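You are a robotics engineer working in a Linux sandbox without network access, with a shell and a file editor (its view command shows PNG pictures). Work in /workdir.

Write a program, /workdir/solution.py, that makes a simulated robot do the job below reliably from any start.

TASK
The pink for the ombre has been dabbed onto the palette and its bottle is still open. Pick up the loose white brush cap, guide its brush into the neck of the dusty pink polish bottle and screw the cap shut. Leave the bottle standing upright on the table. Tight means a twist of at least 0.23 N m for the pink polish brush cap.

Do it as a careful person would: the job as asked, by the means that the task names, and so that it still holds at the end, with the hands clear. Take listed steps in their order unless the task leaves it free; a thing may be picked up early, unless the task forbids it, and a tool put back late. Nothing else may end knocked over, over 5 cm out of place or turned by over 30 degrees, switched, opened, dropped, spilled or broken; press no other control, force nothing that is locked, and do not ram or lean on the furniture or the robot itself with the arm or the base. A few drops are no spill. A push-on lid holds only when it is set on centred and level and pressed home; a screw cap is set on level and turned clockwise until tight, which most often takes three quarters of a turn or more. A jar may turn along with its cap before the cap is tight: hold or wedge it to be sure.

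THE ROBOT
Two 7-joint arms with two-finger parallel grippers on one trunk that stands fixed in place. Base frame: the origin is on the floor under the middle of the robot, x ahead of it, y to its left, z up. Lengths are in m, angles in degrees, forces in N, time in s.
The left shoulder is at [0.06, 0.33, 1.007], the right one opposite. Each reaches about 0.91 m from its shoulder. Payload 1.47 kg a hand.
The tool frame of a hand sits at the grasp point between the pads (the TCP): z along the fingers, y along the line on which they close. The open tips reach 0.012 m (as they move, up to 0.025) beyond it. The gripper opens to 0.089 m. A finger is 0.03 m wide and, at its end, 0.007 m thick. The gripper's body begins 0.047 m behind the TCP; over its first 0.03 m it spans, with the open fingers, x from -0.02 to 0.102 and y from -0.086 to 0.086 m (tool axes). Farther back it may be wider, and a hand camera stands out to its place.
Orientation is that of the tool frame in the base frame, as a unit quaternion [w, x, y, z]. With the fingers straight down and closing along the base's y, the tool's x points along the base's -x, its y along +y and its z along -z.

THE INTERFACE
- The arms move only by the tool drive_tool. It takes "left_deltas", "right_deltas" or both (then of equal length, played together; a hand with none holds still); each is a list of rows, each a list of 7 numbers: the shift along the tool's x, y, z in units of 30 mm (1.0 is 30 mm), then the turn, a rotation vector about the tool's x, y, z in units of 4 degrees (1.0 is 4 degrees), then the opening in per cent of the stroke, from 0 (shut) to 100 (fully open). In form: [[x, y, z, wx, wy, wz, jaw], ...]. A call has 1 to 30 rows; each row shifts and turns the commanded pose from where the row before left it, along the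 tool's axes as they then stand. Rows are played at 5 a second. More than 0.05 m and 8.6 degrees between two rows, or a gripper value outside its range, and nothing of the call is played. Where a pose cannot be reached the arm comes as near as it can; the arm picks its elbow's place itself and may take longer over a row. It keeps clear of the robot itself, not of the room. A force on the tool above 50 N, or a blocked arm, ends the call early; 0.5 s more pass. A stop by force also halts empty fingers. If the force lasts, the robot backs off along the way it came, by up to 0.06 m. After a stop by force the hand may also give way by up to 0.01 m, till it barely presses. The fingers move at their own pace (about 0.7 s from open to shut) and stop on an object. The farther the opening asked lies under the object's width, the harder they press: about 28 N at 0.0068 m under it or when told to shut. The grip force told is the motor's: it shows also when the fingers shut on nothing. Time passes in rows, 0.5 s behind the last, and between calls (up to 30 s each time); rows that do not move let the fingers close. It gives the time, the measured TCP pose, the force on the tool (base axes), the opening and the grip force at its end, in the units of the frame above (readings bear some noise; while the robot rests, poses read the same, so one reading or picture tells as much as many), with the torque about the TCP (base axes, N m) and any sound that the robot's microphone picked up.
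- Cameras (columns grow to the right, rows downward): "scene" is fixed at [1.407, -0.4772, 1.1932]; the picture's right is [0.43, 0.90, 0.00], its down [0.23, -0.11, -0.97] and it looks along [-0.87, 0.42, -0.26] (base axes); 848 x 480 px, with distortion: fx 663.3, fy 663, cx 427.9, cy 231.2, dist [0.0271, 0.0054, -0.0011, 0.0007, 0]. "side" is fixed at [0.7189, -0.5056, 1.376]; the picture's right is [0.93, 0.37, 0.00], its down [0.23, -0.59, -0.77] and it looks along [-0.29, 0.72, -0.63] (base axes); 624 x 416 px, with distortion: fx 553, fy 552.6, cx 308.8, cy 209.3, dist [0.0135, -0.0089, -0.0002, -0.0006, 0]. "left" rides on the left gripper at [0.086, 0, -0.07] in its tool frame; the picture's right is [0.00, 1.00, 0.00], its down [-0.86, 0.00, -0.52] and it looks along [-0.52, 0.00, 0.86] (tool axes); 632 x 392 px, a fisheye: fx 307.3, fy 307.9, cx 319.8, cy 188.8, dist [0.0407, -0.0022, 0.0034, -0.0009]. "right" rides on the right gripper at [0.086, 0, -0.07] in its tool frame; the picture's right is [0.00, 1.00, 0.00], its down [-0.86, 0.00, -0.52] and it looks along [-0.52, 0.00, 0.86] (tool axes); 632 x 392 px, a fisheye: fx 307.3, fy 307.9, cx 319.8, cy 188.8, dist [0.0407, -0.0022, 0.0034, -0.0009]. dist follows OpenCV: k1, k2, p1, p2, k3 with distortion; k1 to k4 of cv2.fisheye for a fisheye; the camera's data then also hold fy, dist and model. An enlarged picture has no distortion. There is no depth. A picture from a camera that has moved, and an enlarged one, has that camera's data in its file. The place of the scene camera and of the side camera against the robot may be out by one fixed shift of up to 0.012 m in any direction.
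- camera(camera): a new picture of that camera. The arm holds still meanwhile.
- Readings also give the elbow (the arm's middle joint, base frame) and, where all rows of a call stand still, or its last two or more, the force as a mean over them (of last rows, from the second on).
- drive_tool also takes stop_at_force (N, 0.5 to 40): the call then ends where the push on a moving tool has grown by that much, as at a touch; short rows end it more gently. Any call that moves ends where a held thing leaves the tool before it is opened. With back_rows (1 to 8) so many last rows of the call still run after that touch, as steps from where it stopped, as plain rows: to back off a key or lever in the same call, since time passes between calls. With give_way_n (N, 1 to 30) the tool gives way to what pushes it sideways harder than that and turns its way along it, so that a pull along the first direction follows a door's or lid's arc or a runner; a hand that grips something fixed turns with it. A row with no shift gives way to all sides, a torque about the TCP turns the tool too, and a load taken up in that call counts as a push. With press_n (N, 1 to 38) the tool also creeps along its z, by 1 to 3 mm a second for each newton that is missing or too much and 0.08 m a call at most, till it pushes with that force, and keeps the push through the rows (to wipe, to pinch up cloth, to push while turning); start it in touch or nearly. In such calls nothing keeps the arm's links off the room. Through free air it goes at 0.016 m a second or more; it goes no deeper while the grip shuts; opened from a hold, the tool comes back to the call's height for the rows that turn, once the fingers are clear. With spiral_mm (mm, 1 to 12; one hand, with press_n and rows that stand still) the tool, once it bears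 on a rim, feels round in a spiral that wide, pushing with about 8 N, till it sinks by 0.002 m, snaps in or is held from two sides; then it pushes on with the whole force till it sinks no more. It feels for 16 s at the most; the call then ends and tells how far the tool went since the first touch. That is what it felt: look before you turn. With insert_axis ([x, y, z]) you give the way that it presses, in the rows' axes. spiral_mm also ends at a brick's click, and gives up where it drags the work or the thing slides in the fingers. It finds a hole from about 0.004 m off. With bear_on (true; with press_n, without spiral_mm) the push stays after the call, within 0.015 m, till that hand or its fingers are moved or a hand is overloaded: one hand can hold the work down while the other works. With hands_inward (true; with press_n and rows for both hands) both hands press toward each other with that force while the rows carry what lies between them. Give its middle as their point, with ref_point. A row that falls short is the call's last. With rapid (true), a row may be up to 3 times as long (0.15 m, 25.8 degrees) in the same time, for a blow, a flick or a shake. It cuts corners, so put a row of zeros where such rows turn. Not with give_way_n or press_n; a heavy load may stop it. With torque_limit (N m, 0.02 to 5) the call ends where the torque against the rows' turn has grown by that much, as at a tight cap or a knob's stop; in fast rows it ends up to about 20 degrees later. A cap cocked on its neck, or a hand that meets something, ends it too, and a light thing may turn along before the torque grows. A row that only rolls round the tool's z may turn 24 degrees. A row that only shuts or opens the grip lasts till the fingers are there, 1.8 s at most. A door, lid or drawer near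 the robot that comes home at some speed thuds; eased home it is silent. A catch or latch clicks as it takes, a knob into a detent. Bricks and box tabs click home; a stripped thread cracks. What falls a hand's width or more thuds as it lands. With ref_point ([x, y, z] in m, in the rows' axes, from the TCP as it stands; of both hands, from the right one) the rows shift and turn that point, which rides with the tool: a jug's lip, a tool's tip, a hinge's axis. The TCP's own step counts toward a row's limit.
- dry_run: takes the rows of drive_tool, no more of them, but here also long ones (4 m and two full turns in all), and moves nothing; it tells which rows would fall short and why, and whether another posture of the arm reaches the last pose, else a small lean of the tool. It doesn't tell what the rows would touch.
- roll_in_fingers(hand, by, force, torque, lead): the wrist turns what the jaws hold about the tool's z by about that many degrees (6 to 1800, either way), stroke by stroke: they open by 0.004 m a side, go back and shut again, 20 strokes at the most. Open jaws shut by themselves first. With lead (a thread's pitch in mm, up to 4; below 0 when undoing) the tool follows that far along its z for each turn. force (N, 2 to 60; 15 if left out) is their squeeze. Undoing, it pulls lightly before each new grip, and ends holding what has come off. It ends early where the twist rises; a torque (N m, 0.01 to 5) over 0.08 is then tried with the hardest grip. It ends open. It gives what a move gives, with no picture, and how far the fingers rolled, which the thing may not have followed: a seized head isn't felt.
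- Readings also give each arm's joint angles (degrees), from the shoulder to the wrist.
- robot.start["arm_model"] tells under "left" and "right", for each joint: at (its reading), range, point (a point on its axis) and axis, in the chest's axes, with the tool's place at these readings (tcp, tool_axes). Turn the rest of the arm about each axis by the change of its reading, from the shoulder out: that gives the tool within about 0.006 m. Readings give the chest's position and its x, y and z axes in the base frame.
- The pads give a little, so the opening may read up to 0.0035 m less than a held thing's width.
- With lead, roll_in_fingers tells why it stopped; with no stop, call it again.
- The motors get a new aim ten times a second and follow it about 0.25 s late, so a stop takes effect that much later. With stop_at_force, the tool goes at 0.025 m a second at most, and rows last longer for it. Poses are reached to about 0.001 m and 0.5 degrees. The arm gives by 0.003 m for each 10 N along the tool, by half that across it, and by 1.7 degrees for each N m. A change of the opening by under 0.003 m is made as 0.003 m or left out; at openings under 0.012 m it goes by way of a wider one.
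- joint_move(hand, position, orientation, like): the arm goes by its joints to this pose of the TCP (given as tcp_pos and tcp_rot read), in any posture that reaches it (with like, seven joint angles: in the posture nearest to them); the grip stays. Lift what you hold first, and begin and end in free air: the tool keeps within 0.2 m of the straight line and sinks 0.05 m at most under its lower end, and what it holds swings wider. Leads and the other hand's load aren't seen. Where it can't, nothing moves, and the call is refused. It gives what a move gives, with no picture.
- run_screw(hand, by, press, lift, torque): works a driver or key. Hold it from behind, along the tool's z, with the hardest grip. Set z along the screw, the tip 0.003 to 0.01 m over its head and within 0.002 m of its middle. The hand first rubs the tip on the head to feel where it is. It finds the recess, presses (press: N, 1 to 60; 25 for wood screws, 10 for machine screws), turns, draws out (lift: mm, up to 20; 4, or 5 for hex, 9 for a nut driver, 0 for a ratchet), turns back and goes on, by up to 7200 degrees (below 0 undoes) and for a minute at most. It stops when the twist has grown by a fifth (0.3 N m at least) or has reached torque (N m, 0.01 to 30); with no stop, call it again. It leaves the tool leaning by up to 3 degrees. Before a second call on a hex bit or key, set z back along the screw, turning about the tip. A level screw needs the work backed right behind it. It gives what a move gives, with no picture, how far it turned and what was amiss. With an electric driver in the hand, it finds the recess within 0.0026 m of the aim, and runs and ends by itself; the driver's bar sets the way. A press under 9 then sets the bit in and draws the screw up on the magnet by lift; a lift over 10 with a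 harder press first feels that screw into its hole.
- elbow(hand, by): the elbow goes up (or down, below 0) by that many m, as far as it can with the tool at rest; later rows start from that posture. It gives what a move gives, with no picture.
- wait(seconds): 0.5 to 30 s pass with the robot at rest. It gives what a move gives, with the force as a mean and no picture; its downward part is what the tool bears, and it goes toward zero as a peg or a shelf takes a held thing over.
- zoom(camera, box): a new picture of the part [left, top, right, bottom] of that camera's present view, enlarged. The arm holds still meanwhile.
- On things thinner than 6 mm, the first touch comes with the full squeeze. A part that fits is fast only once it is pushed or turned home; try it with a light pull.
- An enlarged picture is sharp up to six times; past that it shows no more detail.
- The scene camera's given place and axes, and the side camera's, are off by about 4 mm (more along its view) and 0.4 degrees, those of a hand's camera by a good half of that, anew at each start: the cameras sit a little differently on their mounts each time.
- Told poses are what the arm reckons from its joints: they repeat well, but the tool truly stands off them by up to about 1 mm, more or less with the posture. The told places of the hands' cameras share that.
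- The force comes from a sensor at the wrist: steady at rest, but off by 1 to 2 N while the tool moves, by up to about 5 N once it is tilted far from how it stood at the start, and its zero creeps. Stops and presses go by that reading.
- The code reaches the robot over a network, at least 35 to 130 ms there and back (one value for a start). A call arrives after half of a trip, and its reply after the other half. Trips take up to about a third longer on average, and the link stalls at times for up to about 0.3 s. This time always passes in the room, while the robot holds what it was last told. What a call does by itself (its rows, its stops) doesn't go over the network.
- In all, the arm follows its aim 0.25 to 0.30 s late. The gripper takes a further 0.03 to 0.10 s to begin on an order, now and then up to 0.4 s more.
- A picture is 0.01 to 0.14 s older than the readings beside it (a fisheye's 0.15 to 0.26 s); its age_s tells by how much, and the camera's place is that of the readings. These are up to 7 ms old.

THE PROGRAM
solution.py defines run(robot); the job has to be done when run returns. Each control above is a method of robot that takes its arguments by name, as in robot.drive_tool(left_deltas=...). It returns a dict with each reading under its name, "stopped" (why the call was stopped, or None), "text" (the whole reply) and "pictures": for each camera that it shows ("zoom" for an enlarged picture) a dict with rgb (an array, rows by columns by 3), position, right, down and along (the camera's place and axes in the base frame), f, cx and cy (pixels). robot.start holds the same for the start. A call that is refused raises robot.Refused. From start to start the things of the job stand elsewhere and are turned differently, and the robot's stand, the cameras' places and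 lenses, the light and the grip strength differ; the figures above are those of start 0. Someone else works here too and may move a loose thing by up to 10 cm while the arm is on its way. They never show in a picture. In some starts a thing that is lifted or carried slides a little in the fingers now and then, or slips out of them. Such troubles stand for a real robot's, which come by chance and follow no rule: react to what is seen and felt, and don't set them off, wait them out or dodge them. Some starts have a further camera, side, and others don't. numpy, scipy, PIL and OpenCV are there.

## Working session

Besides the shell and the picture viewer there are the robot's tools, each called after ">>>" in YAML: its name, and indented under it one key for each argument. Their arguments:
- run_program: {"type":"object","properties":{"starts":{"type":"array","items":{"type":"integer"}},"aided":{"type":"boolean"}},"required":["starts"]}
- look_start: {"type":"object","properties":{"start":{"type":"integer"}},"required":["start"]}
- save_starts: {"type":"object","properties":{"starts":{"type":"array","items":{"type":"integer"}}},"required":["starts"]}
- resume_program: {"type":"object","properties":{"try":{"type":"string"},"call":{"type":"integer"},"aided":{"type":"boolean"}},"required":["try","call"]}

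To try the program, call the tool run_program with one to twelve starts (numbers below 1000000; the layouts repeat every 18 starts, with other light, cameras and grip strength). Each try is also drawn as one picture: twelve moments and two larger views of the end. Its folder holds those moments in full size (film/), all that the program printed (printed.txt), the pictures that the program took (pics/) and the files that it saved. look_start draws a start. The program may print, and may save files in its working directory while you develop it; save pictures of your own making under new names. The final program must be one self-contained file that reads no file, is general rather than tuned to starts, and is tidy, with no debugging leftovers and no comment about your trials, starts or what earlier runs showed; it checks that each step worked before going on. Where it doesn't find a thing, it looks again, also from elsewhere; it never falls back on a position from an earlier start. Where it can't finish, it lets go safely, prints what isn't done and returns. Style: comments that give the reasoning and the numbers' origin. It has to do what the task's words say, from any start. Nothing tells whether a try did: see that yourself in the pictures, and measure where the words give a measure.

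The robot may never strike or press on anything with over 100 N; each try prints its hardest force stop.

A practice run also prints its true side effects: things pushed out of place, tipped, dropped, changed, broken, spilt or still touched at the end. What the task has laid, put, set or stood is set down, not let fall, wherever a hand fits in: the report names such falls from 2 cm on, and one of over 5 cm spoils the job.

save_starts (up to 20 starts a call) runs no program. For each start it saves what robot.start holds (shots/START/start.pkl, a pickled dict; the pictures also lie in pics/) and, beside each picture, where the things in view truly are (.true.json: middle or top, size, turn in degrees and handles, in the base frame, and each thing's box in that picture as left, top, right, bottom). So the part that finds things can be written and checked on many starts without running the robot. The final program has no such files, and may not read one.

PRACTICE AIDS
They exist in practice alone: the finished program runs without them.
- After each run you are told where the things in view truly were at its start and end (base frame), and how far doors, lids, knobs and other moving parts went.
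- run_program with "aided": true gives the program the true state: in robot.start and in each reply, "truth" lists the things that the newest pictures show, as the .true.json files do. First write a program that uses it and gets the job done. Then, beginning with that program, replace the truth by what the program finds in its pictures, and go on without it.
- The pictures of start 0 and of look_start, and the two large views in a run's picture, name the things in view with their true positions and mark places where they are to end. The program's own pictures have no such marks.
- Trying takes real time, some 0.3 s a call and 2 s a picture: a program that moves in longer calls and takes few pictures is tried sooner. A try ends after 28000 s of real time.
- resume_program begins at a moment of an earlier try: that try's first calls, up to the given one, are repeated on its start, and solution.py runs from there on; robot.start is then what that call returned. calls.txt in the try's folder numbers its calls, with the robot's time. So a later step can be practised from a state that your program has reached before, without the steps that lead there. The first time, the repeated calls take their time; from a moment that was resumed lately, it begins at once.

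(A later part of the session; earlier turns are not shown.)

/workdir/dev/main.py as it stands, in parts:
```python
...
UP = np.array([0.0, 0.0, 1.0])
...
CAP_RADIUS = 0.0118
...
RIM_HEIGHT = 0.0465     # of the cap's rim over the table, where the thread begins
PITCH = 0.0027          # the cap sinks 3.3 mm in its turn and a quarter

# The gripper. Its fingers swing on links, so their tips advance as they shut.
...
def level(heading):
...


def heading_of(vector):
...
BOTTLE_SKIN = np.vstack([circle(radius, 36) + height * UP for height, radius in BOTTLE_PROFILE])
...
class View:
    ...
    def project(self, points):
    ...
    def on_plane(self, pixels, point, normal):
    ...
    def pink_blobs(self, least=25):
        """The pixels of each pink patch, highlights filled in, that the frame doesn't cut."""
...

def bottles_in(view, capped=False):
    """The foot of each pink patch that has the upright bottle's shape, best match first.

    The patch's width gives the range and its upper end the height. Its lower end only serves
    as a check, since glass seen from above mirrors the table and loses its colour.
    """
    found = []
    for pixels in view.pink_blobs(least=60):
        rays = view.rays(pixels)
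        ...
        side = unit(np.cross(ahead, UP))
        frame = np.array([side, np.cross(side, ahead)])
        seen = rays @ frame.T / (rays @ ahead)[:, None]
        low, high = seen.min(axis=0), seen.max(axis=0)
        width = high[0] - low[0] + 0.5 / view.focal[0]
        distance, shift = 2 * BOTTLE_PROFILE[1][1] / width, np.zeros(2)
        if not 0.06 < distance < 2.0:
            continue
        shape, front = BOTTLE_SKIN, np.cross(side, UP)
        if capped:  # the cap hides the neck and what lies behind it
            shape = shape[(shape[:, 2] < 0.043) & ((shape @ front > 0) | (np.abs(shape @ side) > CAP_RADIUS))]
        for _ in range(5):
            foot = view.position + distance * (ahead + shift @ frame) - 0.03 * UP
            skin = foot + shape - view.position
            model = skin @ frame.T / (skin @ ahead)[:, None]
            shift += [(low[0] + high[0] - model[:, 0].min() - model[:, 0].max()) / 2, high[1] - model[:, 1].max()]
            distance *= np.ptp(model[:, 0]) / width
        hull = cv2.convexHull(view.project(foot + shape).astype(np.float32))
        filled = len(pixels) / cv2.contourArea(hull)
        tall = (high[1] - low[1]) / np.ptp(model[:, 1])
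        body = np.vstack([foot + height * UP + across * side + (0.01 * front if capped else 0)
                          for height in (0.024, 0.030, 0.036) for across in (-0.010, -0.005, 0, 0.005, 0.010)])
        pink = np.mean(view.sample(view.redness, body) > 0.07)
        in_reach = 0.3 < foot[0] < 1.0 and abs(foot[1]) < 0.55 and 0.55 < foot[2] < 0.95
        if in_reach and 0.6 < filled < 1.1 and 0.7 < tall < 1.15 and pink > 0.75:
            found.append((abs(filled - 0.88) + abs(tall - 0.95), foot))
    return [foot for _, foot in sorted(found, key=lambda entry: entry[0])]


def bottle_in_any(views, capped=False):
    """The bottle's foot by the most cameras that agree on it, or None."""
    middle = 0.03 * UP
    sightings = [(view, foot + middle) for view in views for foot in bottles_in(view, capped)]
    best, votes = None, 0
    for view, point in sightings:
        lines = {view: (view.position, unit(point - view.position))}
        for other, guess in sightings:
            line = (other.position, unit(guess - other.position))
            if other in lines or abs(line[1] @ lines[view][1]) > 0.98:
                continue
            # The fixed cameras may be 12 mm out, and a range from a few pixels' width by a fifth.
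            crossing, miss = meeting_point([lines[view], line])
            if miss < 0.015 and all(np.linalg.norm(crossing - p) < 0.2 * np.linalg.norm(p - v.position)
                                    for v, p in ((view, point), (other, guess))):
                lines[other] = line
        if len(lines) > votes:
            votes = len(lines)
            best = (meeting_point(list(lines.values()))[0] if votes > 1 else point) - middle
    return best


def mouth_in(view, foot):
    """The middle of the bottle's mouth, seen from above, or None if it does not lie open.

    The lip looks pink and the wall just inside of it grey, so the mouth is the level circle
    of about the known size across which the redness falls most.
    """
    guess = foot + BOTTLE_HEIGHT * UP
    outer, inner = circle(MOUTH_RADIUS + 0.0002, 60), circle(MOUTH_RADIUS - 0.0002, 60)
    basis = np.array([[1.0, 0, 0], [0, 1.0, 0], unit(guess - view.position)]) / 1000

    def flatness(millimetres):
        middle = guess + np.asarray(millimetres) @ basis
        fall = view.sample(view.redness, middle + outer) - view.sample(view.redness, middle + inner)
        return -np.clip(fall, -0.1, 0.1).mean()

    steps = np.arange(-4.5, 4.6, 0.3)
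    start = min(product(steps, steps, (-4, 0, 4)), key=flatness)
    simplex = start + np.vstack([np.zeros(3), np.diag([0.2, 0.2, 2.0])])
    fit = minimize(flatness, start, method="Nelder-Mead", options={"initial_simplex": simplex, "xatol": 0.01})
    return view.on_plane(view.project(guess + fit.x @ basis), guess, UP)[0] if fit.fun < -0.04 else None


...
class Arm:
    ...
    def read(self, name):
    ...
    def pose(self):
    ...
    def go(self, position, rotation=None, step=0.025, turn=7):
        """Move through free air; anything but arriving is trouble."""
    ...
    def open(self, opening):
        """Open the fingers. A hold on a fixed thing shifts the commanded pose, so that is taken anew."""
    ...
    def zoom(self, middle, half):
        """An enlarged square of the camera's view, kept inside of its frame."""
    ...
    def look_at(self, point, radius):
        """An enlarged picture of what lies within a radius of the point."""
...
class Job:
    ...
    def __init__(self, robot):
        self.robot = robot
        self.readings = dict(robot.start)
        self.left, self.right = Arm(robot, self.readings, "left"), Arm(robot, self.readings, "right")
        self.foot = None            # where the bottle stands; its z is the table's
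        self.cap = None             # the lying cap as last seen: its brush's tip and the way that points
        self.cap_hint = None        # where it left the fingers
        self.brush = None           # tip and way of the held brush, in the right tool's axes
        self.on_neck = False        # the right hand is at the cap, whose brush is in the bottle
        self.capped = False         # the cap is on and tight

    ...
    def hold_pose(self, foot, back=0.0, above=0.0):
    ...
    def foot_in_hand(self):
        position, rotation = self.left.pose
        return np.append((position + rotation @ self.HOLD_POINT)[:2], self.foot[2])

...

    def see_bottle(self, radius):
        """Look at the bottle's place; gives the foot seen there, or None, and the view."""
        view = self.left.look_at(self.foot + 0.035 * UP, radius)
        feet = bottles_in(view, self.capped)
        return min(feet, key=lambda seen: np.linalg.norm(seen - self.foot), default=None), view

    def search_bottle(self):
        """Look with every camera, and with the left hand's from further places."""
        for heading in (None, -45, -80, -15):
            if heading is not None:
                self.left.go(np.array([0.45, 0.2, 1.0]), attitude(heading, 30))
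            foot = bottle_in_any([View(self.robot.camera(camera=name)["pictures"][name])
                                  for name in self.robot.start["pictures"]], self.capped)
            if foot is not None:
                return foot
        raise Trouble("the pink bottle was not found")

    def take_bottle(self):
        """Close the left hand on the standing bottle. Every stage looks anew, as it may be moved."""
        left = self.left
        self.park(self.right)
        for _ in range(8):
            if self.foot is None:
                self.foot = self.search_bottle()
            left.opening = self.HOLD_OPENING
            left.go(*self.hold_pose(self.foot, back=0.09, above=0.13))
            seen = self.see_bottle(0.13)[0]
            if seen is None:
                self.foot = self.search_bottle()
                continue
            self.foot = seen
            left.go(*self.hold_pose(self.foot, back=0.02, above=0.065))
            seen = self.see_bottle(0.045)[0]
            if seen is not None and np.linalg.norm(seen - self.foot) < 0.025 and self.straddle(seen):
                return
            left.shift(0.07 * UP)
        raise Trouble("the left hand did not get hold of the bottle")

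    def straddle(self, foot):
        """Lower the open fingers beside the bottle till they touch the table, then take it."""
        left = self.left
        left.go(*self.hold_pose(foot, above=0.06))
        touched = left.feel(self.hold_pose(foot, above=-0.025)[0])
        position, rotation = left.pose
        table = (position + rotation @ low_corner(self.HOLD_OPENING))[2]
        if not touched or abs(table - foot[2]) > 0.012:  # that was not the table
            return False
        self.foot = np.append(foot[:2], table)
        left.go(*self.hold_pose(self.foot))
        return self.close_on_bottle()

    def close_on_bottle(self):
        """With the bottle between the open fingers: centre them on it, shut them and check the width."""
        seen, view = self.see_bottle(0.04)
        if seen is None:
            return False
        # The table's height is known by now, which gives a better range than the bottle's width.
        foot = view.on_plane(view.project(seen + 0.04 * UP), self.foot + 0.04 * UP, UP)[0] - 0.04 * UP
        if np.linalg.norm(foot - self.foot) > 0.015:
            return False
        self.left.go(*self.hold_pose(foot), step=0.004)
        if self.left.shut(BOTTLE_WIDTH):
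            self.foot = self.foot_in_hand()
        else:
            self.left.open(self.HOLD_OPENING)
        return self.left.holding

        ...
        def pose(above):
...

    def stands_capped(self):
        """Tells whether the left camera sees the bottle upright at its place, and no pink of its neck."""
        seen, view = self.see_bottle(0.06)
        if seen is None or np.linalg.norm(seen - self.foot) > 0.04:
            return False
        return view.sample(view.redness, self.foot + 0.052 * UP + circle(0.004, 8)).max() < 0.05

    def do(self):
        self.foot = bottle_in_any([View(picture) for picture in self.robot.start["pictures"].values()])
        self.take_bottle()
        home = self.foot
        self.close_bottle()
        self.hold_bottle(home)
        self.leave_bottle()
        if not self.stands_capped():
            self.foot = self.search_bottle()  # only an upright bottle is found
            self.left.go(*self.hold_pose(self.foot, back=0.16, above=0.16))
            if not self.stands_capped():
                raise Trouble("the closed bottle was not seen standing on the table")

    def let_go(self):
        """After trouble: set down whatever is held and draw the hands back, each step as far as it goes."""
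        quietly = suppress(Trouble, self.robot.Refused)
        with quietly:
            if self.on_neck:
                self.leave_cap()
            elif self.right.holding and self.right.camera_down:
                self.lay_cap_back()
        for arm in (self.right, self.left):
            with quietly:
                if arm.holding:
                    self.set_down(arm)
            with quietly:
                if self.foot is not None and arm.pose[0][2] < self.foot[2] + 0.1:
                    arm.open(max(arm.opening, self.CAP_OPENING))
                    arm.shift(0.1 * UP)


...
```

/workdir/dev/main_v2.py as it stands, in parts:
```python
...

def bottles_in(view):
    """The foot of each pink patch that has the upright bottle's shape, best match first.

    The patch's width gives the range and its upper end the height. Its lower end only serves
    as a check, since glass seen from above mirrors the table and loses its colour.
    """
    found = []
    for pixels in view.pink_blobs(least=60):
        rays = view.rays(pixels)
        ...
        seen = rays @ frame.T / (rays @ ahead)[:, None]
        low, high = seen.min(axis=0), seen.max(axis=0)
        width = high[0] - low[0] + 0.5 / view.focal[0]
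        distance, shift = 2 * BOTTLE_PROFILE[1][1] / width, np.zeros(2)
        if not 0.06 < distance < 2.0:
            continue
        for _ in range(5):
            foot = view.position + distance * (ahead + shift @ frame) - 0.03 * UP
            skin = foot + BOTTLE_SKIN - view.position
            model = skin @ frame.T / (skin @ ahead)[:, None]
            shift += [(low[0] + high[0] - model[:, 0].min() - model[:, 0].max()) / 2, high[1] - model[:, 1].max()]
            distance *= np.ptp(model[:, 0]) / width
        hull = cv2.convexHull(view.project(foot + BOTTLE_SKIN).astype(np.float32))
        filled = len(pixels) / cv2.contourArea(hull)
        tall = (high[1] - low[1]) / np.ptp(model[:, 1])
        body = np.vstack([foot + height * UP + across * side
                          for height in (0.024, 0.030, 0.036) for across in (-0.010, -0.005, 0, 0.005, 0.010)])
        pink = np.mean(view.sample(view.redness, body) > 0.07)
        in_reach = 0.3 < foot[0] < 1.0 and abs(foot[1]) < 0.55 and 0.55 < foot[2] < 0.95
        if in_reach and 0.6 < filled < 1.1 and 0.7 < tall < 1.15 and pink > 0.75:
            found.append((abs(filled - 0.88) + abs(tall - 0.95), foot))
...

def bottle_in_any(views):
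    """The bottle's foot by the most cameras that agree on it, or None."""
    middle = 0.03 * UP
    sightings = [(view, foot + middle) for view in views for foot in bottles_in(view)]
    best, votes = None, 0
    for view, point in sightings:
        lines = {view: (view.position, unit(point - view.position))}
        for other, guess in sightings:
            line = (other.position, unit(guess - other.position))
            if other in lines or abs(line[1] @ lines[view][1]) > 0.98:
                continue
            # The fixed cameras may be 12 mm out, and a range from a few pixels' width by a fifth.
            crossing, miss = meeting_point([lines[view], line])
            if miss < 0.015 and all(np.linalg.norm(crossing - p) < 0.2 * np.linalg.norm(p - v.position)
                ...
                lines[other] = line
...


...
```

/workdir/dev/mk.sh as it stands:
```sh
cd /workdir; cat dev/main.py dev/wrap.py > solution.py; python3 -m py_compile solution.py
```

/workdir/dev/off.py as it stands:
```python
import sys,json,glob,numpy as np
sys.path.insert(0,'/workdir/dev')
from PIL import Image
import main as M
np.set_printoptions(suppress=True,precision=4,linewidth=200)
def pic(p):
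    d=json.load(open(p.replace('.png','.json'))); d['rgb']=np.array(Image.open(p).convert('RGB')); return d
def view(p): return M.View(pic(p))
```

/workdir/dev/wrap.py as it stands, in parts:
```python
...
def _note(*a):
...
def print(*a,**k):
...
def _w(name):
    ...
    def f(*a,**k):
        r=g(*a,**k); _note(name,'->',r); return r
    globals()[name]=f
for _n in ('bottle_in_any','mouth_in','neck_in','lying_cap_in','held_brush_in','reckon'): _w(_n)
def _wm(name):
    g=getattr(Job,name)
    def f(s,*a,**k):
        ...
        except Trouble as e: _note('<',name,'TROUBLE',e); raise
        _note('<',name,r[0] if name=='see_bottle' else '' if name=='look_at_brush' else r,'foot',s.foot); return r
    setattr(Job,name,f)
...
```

View /tmp/m.png

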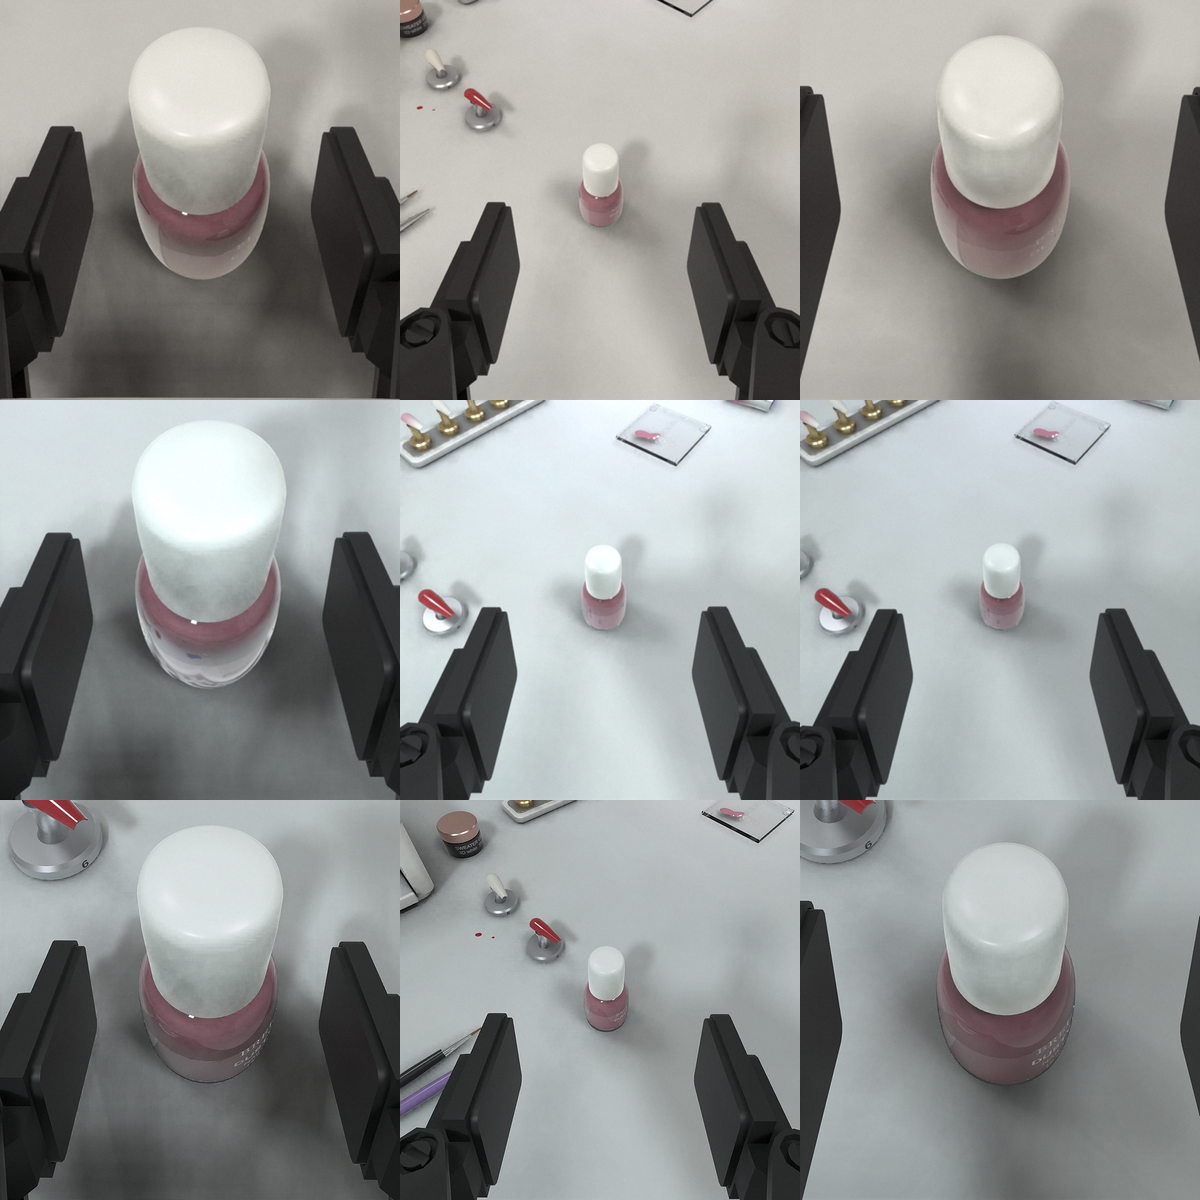

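```bash
cd /workdir; python3 - <<'EOF'
s=open('/workdir/dev/main.py').read()
def rep(a,b,n=1):
    global s
    assert s.count(a)==n,(a,s.count(a))
    s=s.replace(a,b)
rep("def bottles_in(view, capped=False):","def bottles_in(view):")
rep('''        shape, front = BOTTLE_SKIN, np.cross(side, UP)
        if capped:  # the cap hides the neck and what lies behind it
            shape = shape[(shape[:, 2] < 0.043) & ((shape @ front > 0) | (np.abs(shape @ side) > CAP_RADIUS))]
''','')
rep("skin = foot + shape - view.position","skin = foot + BOTTLE_SKIN - view.position")
rep("view.project(foot + shape)","view.project(foot + BOTTLE_SKIN)")
rep(" + (0.01 * front if capped else 0)","")
rep("def bottle_in_any(views, capped=False):","def bottle_in_any(views):")
rep("for foot in bottles_in(view, capped)]","for foot in bottles_in(view)]")
rep("]], self.capped)","]])")
rep('''def mouth_in(view, foot):''','''def closed_bottles_in(view, table):
    """The foot of each pink patch that looks like the closed bottle, upright, from above.

    The cap may hide all of the pink but a crescent of the shoulder. Its notch is the cap's rim.
    """
    for pixels in view.pink_blobs(least=60):
        points = view.on_plane(pixels, (table + CLOSED_RIM) * UP, UP)
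        away = level(heading_of(points.mean(axis=0) - view.position))
        side = np.cross(away, UP)
        middle = ((points @ side).min() + (points @ side).max()) / 2
        across, along = points @ side - middle, points @ away
        notch, *horns = (along[part].max(initial=-np.inf)
                         for part in (np.abs(across) < 0.002, across < -0.008, across > 0.008))
        if 0.024 < np.ptp(across) < 0.035 and 0.002 < min(horns) - notch < 0.02:
            yield middle * side + (notch + CAP_RADIUS) * away + table * UP


def mouth_in(view, foot):''')
rep('''PITCH = 0.0027          # the cap sinks 3.3 mm in its turn and a quarter
''','''CLOSED_RIM = 0.0432     # and where it ends, a turn and a quarter later
PITCH = (RIM_HEIGHT - CLOSED_RIM) / 1.25
''')
a=s.index("    def see_bottle(self, radius):"); b=s.index("    def search_bottle(self):")
s=s[:a]+'''    def see_bottle(self, radius):
        """Look at the bottle's place with the left camera; gives the foot seen there, or None."""
        view = self.left.look_at(self.foot + 0.035 * UP, radius)
        feet = closed_bottles_in(view, self.table) if self.capped else bottles_in(view)
        if self.table is not None:  # its height gives a better range than the bottle's width
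            feet = [view.on_plane(view.project(foot + 0.04 * UP), (self.table + 0.04) * UP, UP)[0] - 0.04 * UP
                    for foot in feet]
        return min(feet, key=lambda seen: np.linalg.norm(seen - self.foot), default=None)

'''+s[b:]
rep('''            if foot is not None:
                return foot
''','''            if foot is not None:
                return foot if self.table is None else np.append(foot[:2], self.table)
''')
rep("self.see_bottle(0.13)[0]","self.see_bottle(0.13)")
rep("self.see_bottle(0.045)[0]","self.see_bottle(0.045)")
rep('''        self.foot = np.append(foot[:2], table)
''','''        self.foot, self.table = np.append(foot[:2], table), table
''')
rep('''        seen, view = self.see_bottle(0.04)
        if seen is None:
            return False
        # The table's height is known by now, which gives a better range than the bottle's width.
        foot = view.on_plane(view.project(seen + 0.04 * UP), self.foot + 0.04 * UP, UP)[0] - 0.04 * UP
        if np.linalg.norm(foot - self.foot) > 0.015:
            return False
''','''        foot = self.see_bottle(0.04)
        if foot is None or np.linalg.norm(foot - self.foot) > 0.015:
            return False
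''')
a=s.index("    def stands_capped(self):"); b=s.index("    def do(self):")
s=s[:a]+s[b:]
rep('''        if not self.stands_capped():
            self.foot = self.search_bottle()  # only an upright bottle is found
            self.left.go(*self.hold_pose(self.foot, back=0.16, above=0.16))
            if not self.stands_capped():
''','''        if self.see_bottle(0.06) is None:
            self.foot = self.search_bottle()
            self.left.go(*self.hold_pose(self.foot, back=0.09, above=0.13))
            if self.see_bottle(0.13) is None:
''')
rep('''        self.foot = None            # where the bottle stands; its z is the table's
''','''        self.foot = None            # where the bottle stands
        self.table = None           # the height of its top, once that has been touched
''')
s=s.replace("self.foot[2]","self.table")
rep("if self.foot is not None and arm.pose[0][2] < self.table + 0.1:","if self.foot is not None and arm.pose[0][2] < self.foot[2] + 0.1:")
open('/workdir/dev/main.py','w').write(s)
w=open('/workdir/dev/wrap.py').read()
w=w.replace("r[0] if name=='see_bottle' else ","")
w=w.replace("        r=g(*a,**k); _note(name,'->',r); return r","        r=g(*a,**k); _note(name,'->',r)\n        if name=='reckon':\n            import pickle; _log.append(([tuple(l) for l in a[0]],*a[1:])); pickle.dump(_log,open('looks.pkl','wb'))\n        return r")
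open('/workdir/dev/wrap.py','w').write(w)
EOF
sh dev/mk.sh; grep -n "self.table" dev/main.py | cut -c1-150
cat > /tmp/cap.py <<'EOF'
exec(open('/workdir/dev/off.py').read())
import re
for run in sorted(glob.glob('/workdir/runs/020_*')+glob.glob('/workdir/runs/018_*')):
    t=np.array(eval(re.findall(r'bottle=(\[.*?\])',open(run+'/dev.log').read())[-1])); t[2]=0.76
    zs=sorted(glob.glob(run+'/pics/*zoom.png'))
    late=[p for p in zs if int(p.split('/')[-1][:3])>120][:4]
    print(run[14:],[[np.round((x-t)[:2]*1000,1).tolist() for x in M.closed_bottles_in(view(p),0.76)] for p in late],'false:',sum(len(list(M.closed_bottles_in(view(p),0.76))) for p in zs if int(p.split('/')[-1][:3])<100))
EOF
python3 /tmp/cap.py
```

```text
560:        self.table = None           # the height of its top, once that has been touched
580:        return np.append((position + rotation @ self.HOLD_POINT)[:2], self.table)
586:        return self.foot if handy else np.append(WORK_SPOT, self.table)
591:        feet = closed_bottles_in(view, self.table) if self.capped else bottles_in(view)
592:        if self.table is not None:  # its height gives a better range than the bottle's width
593:            feet = [view.on_plane(view.project(foot + 0.04 * UP), (self.table + 0.04) * UP, UP)[0] - 0.04 * UP
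605:                return foot if self.table is None else np.append(foot[:2], self.table)
638:        self.foot, self.table = np.append(foot[:2], table), table
659:            left.go(*self.hold_pose(np.append(place[:2], self.table), above=0.012), step=0.012, turn=3)
682:        if left.pose[0][2] < self.table + 0.1:
720:        first = np.append(WORK_SPOT + [0.05, -0.2], self.table) if self.cap_hint is None else self.cap_hint
723:                cap = lying_cap_in(view, self.table)
735:        return np.append(corner[:2], self.table + 0.002 + above) - rotation @ low_corner(2 * CAP_RADIUS), rotation
748:            self.cap = lying_cap_in(arm.look_at(tip - 0.03 * way, radius), self.table)
772:        return np.array([WORK_SPOT[0] - 0.01, min(self.foot[1], self.work_place()[1]) - 0.15, self.table])
823:            if arm.pose[0][2] > self.table + 0.032:  # at rest, any grasp has the TCP under that
824:                arm.feel(np.append(arm.aim[0][:2], self.table + 0.02))
906:            tip, way, mouth, misfit = reckon(looks, mouth_seen, *self.brush, self.table)
985:        point = np.append(axis[:2], self.table + RIM_HEIGHT + 0.019)
1059:        self.cap, self.cap_hint, self.on_neck = None, np.append(holder.pose[0][:2], self.table), False
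018_start0 [[[-2.7, -3.3]]] false: 0
018_start1 [[[0.6, 0.8]]] false: 0
018_start3 [[[3.3, 0.4]]] false: 0
018_start4 [[[-0.6, -0.6]]] false: 0
018_start5 [[[-1.2, -1.1]]] false: 0
018_start6 [[[-0.3, -2.3]]] false: 0
020_start11 [[[0.0, 0.3]], [[-0.6, 1.0]], [[-0.9, 0.1]], [[-0.7, 0.3]]] false: 0
020_start12 [[[-1.6, -0.1]], [[-2.6, 0.5]], [[-2.0, -0.0]], [[-3.9, -0.2]]] false: 0
020_start14 [[[0.8, -1.0]], [[1.4, -0.1]], [[1.0, -1.0]], [[1.8, -0.9]]] false: 0
020_start15 [[[2.5, -1.5]]] false: 0
020_start16 [[[-1.0, -1.6]]] false: 0
020_start17 [[[-0.6, -1.6]]] false: 0
020_start2 [[[-0.5, -1.6]], [[0.2, -2.4]], [[0.3, -2.1]], [[0.4, -2.6]]] false: 0
020_start7 [[[1.7, -1.3]], [[1.2, 0.2]], [[2.0, -1.4]], [[1.2, 0.6]]] false: 0
020_start8 [[[4.5, -5.8]]] false: 0
020_start9 [[[-0.3, -2.4]]] false: 0
```

>>> run_program:
  starts: [20,25,29,30,32,38,41,46,49,55]
  aided: true

```text
start 20: the program ran to its end; ended at 240 s after 203 calls; force stops 0; side effects: none; picture: runs/021_start20/film.png
truly, at the start (base frame, m): pink polish bottle middle [0.809, 0.013, 0.787], turned 57.0 degrees; red nail tip middle [0.725, 0.194, 0.79], turned -170.0 degrees; tip stand middle [0.73, 0.195, 0.775], turned -170.0 degrees; dotting tool middle [0.672, 0.34, 0.764], turned 179.0 degrees; liner brush middle [0.69, 0.345, 0.764], turned -178.0 degrees; bare nail tip middle [0.794, 0.2, 0.79], turned 175.0 degrees
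truly, at the end (base frame, m): pink polish bottle middle [0.805, 0.018, 0.787], turned 38.0 degrees; red nail tip middle [0.725, 0.194, 0.79], turned -170.0 degrees; tip stand middle [0.73, 0.195, 0.775], turned -170.0 degrees; bare nail tip middle [0.794, 0.2, 0.79], turned 175.0 degrees; acrylic palette middle [0.75, -0.096, 0.764], turned -82.0 degrees; tip stand middle [0.8, 0.2, 0.775], turned 175.0 degrees; ombre sponge middle [0.72, -0.225, 0.768]; pink polish brush cap middle [0.805, 0.018, 0.803], turned -12.0 degrees; gel pot lid middle [0.9, 0.19, 0.785], turned -80.0 degrees; long timer button middle [0.89, 0.31, 0.865], slid to -0.0 (shut 0.0, open 0.003); ombre nail tip middle [0.912, 0.103, 0.801], turned -176.0 degrees; dotting tool middle [0.672, 0.34, 0.764], turned 179.0 degrees; sweater gel pot middle [0.9, 0.19, 0.774], turned -80.0 degrees; liner brush middle [0.69, 0.345, 0.764], turned -178.0 degrees; bare nail tip middle [0.912, 0.069, 0.801], turned 178.0 degrees; tip stand middle [0.918, 0.103, 0.785], turned -176.0 degrees
truly, parts that move: filter drawer slides from 0 (shut) to 132 (open) mm: -0 at the start, -0 to -0 on the way, -0 at the end; pump dish slides from 0 (shut) to 6 (open) mm: -0 at the start, -0 to -0 on the way, -0 at the end; collector switch slides from 0 (shut) to 16 (open) mm: 0 at the start, 0 to 0 on the way, 0 at the end; long timer button slides from 0 (shut) to 3 (open) mm: -0 at the start, -0 to -0 on the way, -0 at the end
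Done: the cap is tight and the bottle stands upright.

start 25: the program ran to its end; ended at 397 s after 309 calls; force stops 0; side effects: none; picture: runs/021_start25/film.png
truly, at the start (base frame, m): pink polish bottle middle [0.687, 0.221, 0.787], turned -64.0 degrees; pink polish brush cap middle [0.76, -0.165, 0.772], turned 90.0 degrees; ombre sponge middle [0.82, -0.175, 0.768]
truly, at the end (base frame, m): pink polish bottle middle [0.686, 0.22, 0.787], turned -58.0 degrees; pink polish brush cap middle [0.686, 0.22, 0.803], turned -40.0 degrees; ombre sponge middle [0.82, -0.175, 0.768]; acrylic palette middle [0.85, -0.046, 0.764], turned -82.0 degrees; dotting tool middle [0.773, 0.39, 0.764], turned 179.0 degrees; liner brush middle [0.79, 0.395, 0.764], turned -178.0 degrees; red nail tip middle [0.825, 0.244, 0.79], turned -170.0 degrees; tip stand middle [0.83, 0.245, 0.775], turned -170.0 degrees; bare nail tip middle [0.895, 0.25, 0.79], turned 175.0 degrees; tip stand middle [0.9, 0.25, 0.775], turned 175.0 degrees; filter drawer middle [0.908, -0.37, 0.802], slid to -0.0 (shut 0.0, open 0.132); pleated filter middle [0.923, -0.37, 0.806], turned -90.0 degrees; base gel bottle middle [1.025, -0.085, 0.787], turned -102.0 degrees; bare nail tip middle [1.012, 0.017, 0.801], turned 175.0 degrees; tip stand middle [1.018, 0.017, 0.785], turned 175.0 degrees; dust collector middle [0.935, -0.37, 0.793], turned -90.0 degrees
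truly, parts that move: filter drawer slides from 0 (shut) to 132 (open) mm: -0 at the start, -0 to -0 on the way, -0 at the end; medium timer button slides from 0 (shut) to 3 (open) mm: -0 at the start, -0 to -0 on the way, -0 at the end
Done: the cap is tight and the bottle stands upright.

start 29: the program ran to its end; ended at 243 s after 200 calls; force stops 0; side effects: none; picture: runs/021_start29/film.png
truly, at the start (base frame, m): pink polish bottle middle [0.695, 0.155, 0.787], turned 135.0 degrees; dotting tool middle [0.723, 0.39, 0.764], turned 179.0 degrees; red nail tip middle [0.775, 0.244, 0.79], turned -170.0 degrees; liner brush middle [0.74, 0.395, 0.764], turned -178.0 degrees; tip stand middle [0.78, 0.245, 0.775], turned -170.0 degrees; bare nail tip middle [0.845, 0.25, 0.79], turned 175.0 degrees; tip stand middle [0.85, 0.25, 0.775], turned 175.0 degrees
truly, at the end (base frame, m): pink polish bottle middle [0.7, 0.153, 0.787], turned 115.0 degrees; pink polish brush cap middle [0.7, 0.153, 0.803], turned -4.0 degrees; ombre sponge middle [0.77, -0.175, 0.768]; acrylic palette middle [0.8, -0.046, 0.764], turned -82.0 degrees; red nail tip middle [0.775, 0.244, 0.79], turned -170.0 degrees; dotting tool middle [0.723, 0.39, 0.764], turned 179.0 degrees; tip stand middle [0.78, 0.245, 0.775], turned -170.0 degrees; liner brush middle [0.74, 0.395, 0.764], turned -178.0 degrees; bare nail tip middle [0.845, 0.25, 0.79], turned 175.0 degrees; tip stand middle [0.85, 0.25, 0.775], turned 175.0 degrees; top gel brush cap middle [0.925, -0.155, 0.803], turned -82.0 degrees; top gel bottle middle [0.925, -0.155, 0.787], turned -82.0 degrees; base gel brush cap middle [0.975, -0.085, 0.803], turned -102.0 degrees; filter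 drawer middle [0.858, -0.37, 0.802], slid to -0.0 (shut 0.0, open 0.132); pleated filter middle [0.873, -0.37, 0.806], turned -90.0 degrees; base gel bottle middle [0.975, -0.085, 0.787], turned -102.0 degrees
truly, parts that move: filter drawer slides from 0 (shut) to 132 (open) mm: -0 at the start, -0 to -0 on the way, -0 at the end; collector switch slides from 0 (shut) to 16 (open) mm: 0 at the start, 0 to 0 on the way, 0 at the end; pump dish slides from 0 (shut) to 6 (open) mm: -0 at the start, -0 to -0 on the way, -0 at the end
Done: the cap is tight and the bottle stands upright.

start 30: the program ran to its end; ended at 269 s after 216 calls; force stops 0; side effects: none; picture: runs/021_start30/film.png
truly, at the start (base frame, m): pink polish bottle middle [0.697, 0.242, 0.787], turned -66.0 degrees; pink polish brush cap middle [0.71, -0.165, 0.772], turned 90.0 degrees; dotting tool middle [0.722, 0.39, 0.764], turned 179.0 degrees; liner brush middle [0.74, 0.395, 0.764], turned -178.0 degrees; red nail tip middle [0.775, 0.244, 0.79], turned -170.0 degrees; ombre sponge middle [0.77, -0.175, 0.768]; tip stand middle [0.78, 0.245, 0.775], turned -170.0 degrees; acrylic palette middle [0.8, -0.046, 0.764], turned -82.0 degrees; bare nail tip middle [0.844, 0.25, 0.79], turned 175.0 degrees
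truly, at the end (base frame, m): pink polish bottle middle [0.702, 0.237, 0.787], turned -60.0 degrees; pink polish brush cap middle [0.702, 0.237, 0.803], turned 28.0 degrees; ombre sponge middle [0.77, -0.175, 0.768]; acrylic palette middle [0.8, -0.046, 0.764], turned -82.0 degrees; dotting tool middle [0.722, 0.39, 0.764], turned 179.0 degrees; liner brush middle [0.74, 0.395, 0.764], turned -178.0 degrees; red nail tip middle [0.775, 0.244, 0.79], turned -170.0 degrees; tip stand middle [0.78, 0.245, 0.775], turned -170.0 degrees; top gel brush cap middle [0.925, -0.155, 0.803], turned -82.0 degrees; bare nail tip middle [0.844, 0.25, 0.79], turned 175.0 degrees; top gel bottle middle [0.925, -0.155, 0.787], turned -82.0 degrees; tip stand middle [0.85, 0.25, 0.775], turned 175.0 degrees; base gel brush cap middle [0.975, -0.085, 0.803], turned -102.0 degrees; filter drawer middle [0.858, -0.37, 0.802], slid to -0.0 (shut 0.0, open 0.132); pleated filter middle [0.873, -0.37, 0.806], turned -90.0 degrees; long timer button middle [0.94, 0.36, 0.865], slid to -0.0 (shut 0.0, open 0.003)
truly, parts that move: filter drawer slides from 0 (shut) to 132 (open) mm: -0 at the start, -0 to -0 on the way, -0 at the end; collector switch slides from 0 (shut) to 16 (open) mm: 0 at the start, 0 to 0 on the way, 0 at the end; long timer button slides from 0 (shut) to 3 (open) mm: -0 at the start, -0 to -0 on the way, -0 at the end; medium timer button slides from 0 (shut) to 3 (open) mm: -0 at the start, -0 to -0 on the way, -0 at the end
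Done: the cap is tight and the bottle stands upright.

start 32: the program ran to its end; ended at 227 s after 194 calls; force stops 0; side effects: none; picture: runs/021_start32/film.png
truly, at the start (base frame, m): pink polish bottle middle [0.669, 0.042, 0.787], turned -155.0 degrees
truly, at the end (base frame, m): pink polish bottle middle [0.67, 0.043, 0.787], turned -152.0 degrees; pink polish brush cap middle [0.67, 0.043, 0.803], turned 7.0 degrees; ombre sponge middle [0.82, -0.125, 0.768]; acrylic palette middle [0.85, 0.004, 0.764], turned -82.0 degrees; red nail tip middle [0.825, 0.294, 0.79], turned -170.0 degrees; tip stand middle [0.83, 0.295, 0.775], turned -170.0 degrees; top gel brush cap middle [0.975, -0.105, 0.803], turned -82.0 degrees; filter drawer middle [0.908, -0.32, 0.802], slid to -0.0 (shut 0.0, open 0.132); dotting tool middle [0.773, 0.44, 0.764], turned 179.0 degrees; bare nail tip middle [0.895, 0.3, 0.79], turned 175.0 degrees; top gel bottle middle [0.975, -0.105, 0.787], turned -82.0 degrees; pleated filter middle [0.923, -0.32, 0.806], turned -90.0 degrees; liner brush middle [0.79, 0.445, 0.764], turned -178.0 degrees; tip stand middle [0.9, 0.3, 0.775], turned 175.0 degrees; dust collector middle [0.935, -0.32, 0.793], turned -90.0 degrees; base gel brush cap middle [1.025, -0.035, 0.803], turned -102.0 degrees
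truly, parts that move: filter drawer slides from 0 (shut) to 132 (open) mm: -0 at the start, -0 to -0 on the way, -0 at the end; pump dish slides from 0 (shut) to 6 (open) mm: -0 at the start, -0 to -0 on the way, -0 at the end
Done: the cap is tight and the bottle stands upright.

start 38: the program ran to its end; ended at 254 s after 207 calls; force stops 0; side effects: none; picture: runs/021_start38/film.png
truly, at the start (base frame, m): pink polish bottle middle [0.809, 0.013, 0.787], turned 57.0 degrees; pink polish brush cap middle [0.66, -0.215, 0.772], turned 90.0 degrees; ombre sponge middle [0.72, -0.225, 0.768]; acrylic palette middle [0.75, -0.096, 0.764], turned -82.0 degrees
truly, at the end (base frame, m): pink polish bottle middle [0.815, 0.019, 0.787], turned 74.0 degrees; red nail tip middle [0.725, 0.194, 0.79], turned -170.0 degrees; tip stand middle [0.73, 0.195, 0.775], turned -170.0 degrees; bare nail tip middle [0.795, 0.2, 0.79], turned 175.0 degrees; acrylic palette middle [0.75, -0.096, 0.764], turned -82.0 degrees; tip stand middle [0.8, 0.2, 0.775], turned 175.0 degrees; ombre sponge middle [0.72, -0.225, 0.768]; pink polish brush cap middle [0.815, 0.019, 0.803], turned -27.0 degrees; long timer button middle [0.89, 0.31, 0.865], slid to -0.0 (shut 0.0, open 0.003); gel pot lid middle [0.9, 0.19, 0.785], turned -80.0 degrees; ombre nail tip middle [0.913, 0.102, 0.801], turned -176.0 degrees; sweater gel pot middle [0.9, 0.19, 0.774], turned -80.0 degrees; dotting tool middle [0.673, 0.34, 0.764], turned 179.0 degrees; liner brush middle [0.69, 0.345, 0.764], turned -178.0 degrees; bare nail tip middle [0.912, 0.069, 0.801], turned 178.0 degrees; tip stand middle [0.918, 0.103, 0.785], turned -176.0 degrees
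truly, parts that move: filter drawer slides from 0 (shut) to 132 (open) mm: -0 at the start, -0 to -0 on the way, -0 at the end; pump dish slides from 0 (shut) to 6 (open) mm: -0 at the start, -0 to -0 on the way, -0 at the end; collector switch slides from 0 (shut) to 16 (open) mm: 0 at the start, 0 to 0 on the way, 0 at the end; long timer button slides from 0 (shut) to 3 (open) mm: -0 at the start, -0 to -0 on the way, -0 at the end
Done: the cap is tight and the bottle stands upright.

start 41: the program ran to its end; ended at 214 s after 173 calls; force stops 0; side effects: none; picture: runs/021_start41/film.png
truly, at the start (base frame, m): pink polish bottle middle [0.543, 0.081, 0.787], turned 145.0 degrees
truly, at the end (base frame, m): pink polish bottle middle [0.542, 0.081, 0.787], turned 141.0 degrees; pink polish brush cap middle [0.542, 0.081, 0.803], turned -1.0 degrees; ombre sponge middle [0.77, -0.125, 0.768]; acrylic palette middle [0.8, 0.004, 0.764], turned -82.0 degrees; top gel brush cap middle [0.925, -0.105, 0.803], turned -82.0 degrees; top gel bottle middle [0.925, -0.105, 0.787], turned -82.0 degrees; filter drawer middle [0.858, -0.32, 0.802], slid to -0.0 (shut 0.0, open 0.132); red nail tip middle [0.775, 0.294, 0.79], turned -170.0 degrees; base gel brush cap middle [0.975, -0.035, 0.803], turned -102.0 degrees; pleated filter middle [0.873, -0.32, 0.806], turned -90.0 degrees; pump dish middle [0.985, -0.155, 0.856], slid to -0.0 (shut 0.0, open 0.006); tip stand middle [0.78, 0.295, 0.775], turned -170.0 degrees; pump head middle [0.985, -0.155, 0.807], turned -90.0 degrees; base gel bottle middle [0.975, -0.035, 0.787], turned -102.0 degrees; bare nail tip middle [0.963, 0.067, 0.801], turned 175.0 degrees; remover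 pump bottle middle [0.985, -0.155, 0.802], turned -90.0 degrees
truly, parts that move: filter drawer slides from 0 (shut) to 132 (open) mm: -0 at the start, -0 to -0 on the way, -0 at the end; collector switch slides from 0 (shut) to 16 (open) mm: 0 at the start, 0 to 0 on the way, 0 at the end; sanding band turns from 0 (shut) to 360 (open) degrees: -0 at the start, -0 to -0 on the way, -0 at the end; file speed ring turns from 0 (shut) to 120 (open) degrees: 60 at the start, 60 to 60 on the way, 60 at the end; collector fan turns from 0 (shut) to 360 (open) degrees: 0 at the start, 0 to 0 on the way, 0 at the end; pump dish slides from 0 (shut) to 6 (open) mm: -0 at the start, -0 to -0 on the way, -0 at the end
Done: the cap is tight and the bottle stands upright.

start 46: the program ran to its end; ended at 225 s after 175 calls; force stops 0; side effects: none; picture: runs/021_start46/film.png
truly, at the start (base frame, m): pink polish bottle middle [0.479, -0.019, 0.787], turned 126.0 degrees; pink polish brush cap middle [0.66, -0.215, 0.772], turned 90.0 degrees; ombre sponge middle [0.72, -0.225, 0.768]; red nail tip middle [0.725, 0.194, 0.79], turned -170.0 degrees; acrylic palette middle [0.75, -0.096, 0.764], turned -82.0 degrees; tip stand middle [0.73, 0.195, 0.775], turned -170.0 degrees; dotting tool middle [0.673, 0.34, 0.764], turned 179.0 degrees; filter drawer middle [0.808, -0.42, 0.802], slid to -0.0 (shut 0.0, open 0.132); liner brush middle [0.69, 0.345, 0.764], turned -178.0 degrees; pleated filter middle [0.823, -0.42, 0.806], turned -90.0 degrees; top gel brush cap middle [0.875, -0.205, 0.803], turned -82.0 degrees; bare nail tip middle [0.795, 0.2, 0.79], turned 175.0 degrees; top gel bottle middle [0.875, -0.205, 0.787], turned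 -82.0 degrees; dust collector middle [0.835, -0.42, 0.793], turned -90.0 degrees
truly, at the end (base frame, m): pink polish bottle middle [0.479, -0.018, 0.787], turned 127.0 degrees; ombre sponge middle [0.72, -0.225, 0.768]; acrylic palette middle [0.75, -0.096, 0.764], turned -82.0 degrees; pink polish brush cap middle [0.479, -0.018, 0.803], turned -13.0 degrees; top gel brush cap middle [0.875, -0.205, 0.803], turned -82.0 degrees; top gel bottle middle [0.875, -0.205, 0.787], turned -82.0 degrees; base gel brush cap middle [0.925, -0.135, 0.803], turned -102.0 degrees; pump dish middle [0.935, -0.255, 0.856], slid to -0.0 (shut 0.0, open 0.006); base gel bottle middle [0.925, -0.135, 0.787], turned -102.0 degrees; pump head middle [0.935, -0.255, 0.807], turned -90.0 degrees; filter drawer middle [0.808, -0.42, 0.802], slid to -0.0 (shut 0.0, open 0.132); bare nail tip middle [0.912, -0.033, 0.801], turned 175.0 degrees; pleated filter middle [0.823, -0.42, 0.806], turned -90.0 degrees; red nail tip middle [0.725, 0.194, 0.79], turned -170.0 degrees; remover pump bottle middle [0.935, -0.255, 0.802], turned -90.0 degrees; tip stand middle [0.918, -0.033, 0.785], turned 175.0 degrees
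truly, parts that move: filter drawer slides from 0 (shut) to 132 (open) mm: -0 at the start, -0 to -0 on the way, -0 at the end; pump dish slides from 0 (shut) to 6 (open) mm: -0 at the start, -0 to -0 on the way, -0 at the end; collector switch slides from 0 (shut) to 16 (open) mm: 0 at the start, 0 to 0 on the way, 0 at the end
Done: the cap is tight and the bottle stands upright.

start 49: the program ran to its end; ended at 238 s after 198 calls; force stops 0; side effects: none; picture: runs/021_start49/film.png
truly, at the start (base frame, m): pink polish bottle middle [0.78, 0.192, 0.787], turned 169.0 degrees; pink polish brush cap middle [0.71, -0.115, 0.772], turned 90.0 degrees; ombre sponge middle [0.77, -0.125, 0.768]
truly, at the end (base frame, m): pink polish bottle middle [0.777, 0.192, 0.787], turned 157.0 degrees; red nail tip middle [0.775, 0.294, 0.79], turned -170.0 degrees; ombre sponge middle [0.77, -0.125, 0.768]; pink polish brush cap middle [0.777, 0.192, 0.803], turned 7.0 degrees; tip stand middle [0.78, 0.295, 0.775], turned -170.0 degrees; dotting tool middle [0.722, 0.44, 0.764], turned 179.0 degrees; liner brush middle [0.74, 0.445, 0.764], turned -178.0 degrees; bare nail tip middle [0.844, 0.3, 0.79], turned 175.0 degrees; acrylic palette middle [0.8, 0.004, 0.764], turned -82.0 degrees; tip stand middle [0.85, 0.3, 0.775], turned 175.0 degrees; long timer button middle [0.94, 0.41, 0.865], slid to -0.0 (shut 0.0, open 0.003); top gel brush cap middle [0.925, -0.105, 0.803], turned -82.0 degrees; top gel bottle middle [0.925, -0.105, 0.787], turned -82.0 degrees; filter drawer middle [0.858, -0.32, 0.802], slid to -0.0 (shut 0.0, open 0.132); gel pot lid middle [0.95, 0.29, 0.785], turned -80.0 degrees; pleated filter middle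 [0.873, -0.32, 0.806], turned -90.0 degrees
truly, parts that move: filter drawer slides from 0 (shut) to 132 (open) mm: -0 at the start, -0 to -0 on the way, -0 at the end; collector switch slides from 0 (shut) to 16 (open) mm: 0 at the start, 0 to 0 on the way, 0 at the end; sanding band turns from 0 (shut) to 360 (open) degrees: -0 at the start, -0 to -0 on the way, -0 at the end; file switch slides from 0 (shut) to 12 (open) mm: -0 at the start, -0 to -0 on the way, -0 at the end; file speed ring turns from 0 (shut) to 120 (open) degrees: 60 at the start, 60 to 60 on the way, 60 at the end; long timer button slides from 0 (shut) to 3 (open) mm: -0 at the start, -0 to -0 on the way, -0 at the end; pump dish slides from 0 (shut) to 6 (open) mm: -0 at the start, -0 to -0 on the way, -0 at the end
Done: the cap is tight and the bottle stands upright.

start 55: the program ran to its end; ended at 219 s after 185 calls; force stops 0; side effects: none; picture: runs/021_start55/film.png
truly, at the start (base frame, m): pink polish bottle middle [0.674, 0.062, 0.787], turned 91.0 degrees; red nail tip middle [0.775, 0.244, 0.79], turned -170.0 degrees; dotting tool middle [0.723, 0.39, 0.764], turned 179.0 degrees; tip stand middle [0.78, 0.245, 0.775], turned -170.0 degrees; liner brush middle [0.74, 0.395, 0.764], turned -178.0 degrees; bare nail tip middle [0.845, 0.25, 0.79], turned 175.0 degrees; tip stand middle [0.85, 0.25, 0.775], turned 175.0 degrees; pink polish brush cap middle [0.71, -0.165, 0.772], turned 90.0 degrees; long timer button middle [0.94, 0.36, 0.865], slid to -0.0 (shut 0.0, open 0.003); ombre sponge middle [0.77, -0.175, 0.768]; gel pot lid middle [0.95, 0.24, 0.785], turned -80.0 degrees; medium timer button middle [0.94, 0.448, 0.865],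 slid to -0.0 (shut 0.0, open 0.003); sweater gel pot middle [0.95, 0.24, 0.774], turned -80.0 degrees; short timer button middle [0.94, 0.475, 0.865], slid to -0.0 (shut 0.0, open 0.003); acrylic palette middle [0.8, -0.046, 0.764], turned -82.0 degrees; ombre nail tip middle [0.963, 0.152, 0.801], turned -176.0 degrees
truly, at the end (base frame, m): pink polish bottle middle [0.68, 0.065, 0.787], turned 94.0 degrees; pink polish brush cap middle [0.68, 0.065, 0.803], turned 8.0 degrees; ombre sponge middle [0.77, -0.175, 0.768]; acrylic palette middle [0.8, -0.046, 0.764], turned -82.0 degrees; red nail tip middle [0.775, 0.244, 0.79], turned -170.0 degrees; tip stand middle [0.78, 0.245, 0.775], turned -170.0 degrees; dotting tool middle [0.723, 0.39, 0.764], turned 179.0 degrees; bare nail tip middle [0.845, 0.25, 0.79], turned 175.0 degrees; liner brush middle [0.74, 0.395, 0.764], turned -178.0 degrees; top gel brush cap middle [0.925, -0.155, 0.803], turned -82.0 degrees; tip stand middle [0.85, 0.25, 0.775], turned 175.0 degrees; top gel bottle middle [0.925, -0.155, 0.787], turned -82.0 degrees; base gel brush cap middle [0.975, -0.085, 0.803], turned -102.0 degrees; filter drawer middle [0.858, -0.37, 0.802], slid to -0.0 (shut 0.0, open 0.132); pleated filter middle [0.873, -0.37, 0.806], turned -90.0 degrees; base gel bottle middle [0.975, -0.085, 0.787], turned -102.0 degrees
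truly, parts that move: long timer button slides from 0 (shut) to 3 (open) mm: -0 at the start, -0 to -0 on the way, -0 at the end; medium timer button slides from 0 (shut) to 3 (open) mm: -0 at the start, -0 to -0 on the way, -0 at the end; short timer button slides from 0 (shut) to 3 (open) mm: -0 at the start, -0 to -0 on the way, -0 at the end; filter drawer slides from 0 (shut) to 132 (open) mm: -0 at the start, -0 to -0 on the way, -0 at the end; pump dish slides from 0 (shut) to 6 (open) mm: -0 at the start, -0 to -0 on the way, -0 at the end
Done: the cap is tight and the bottle stands upright.
```

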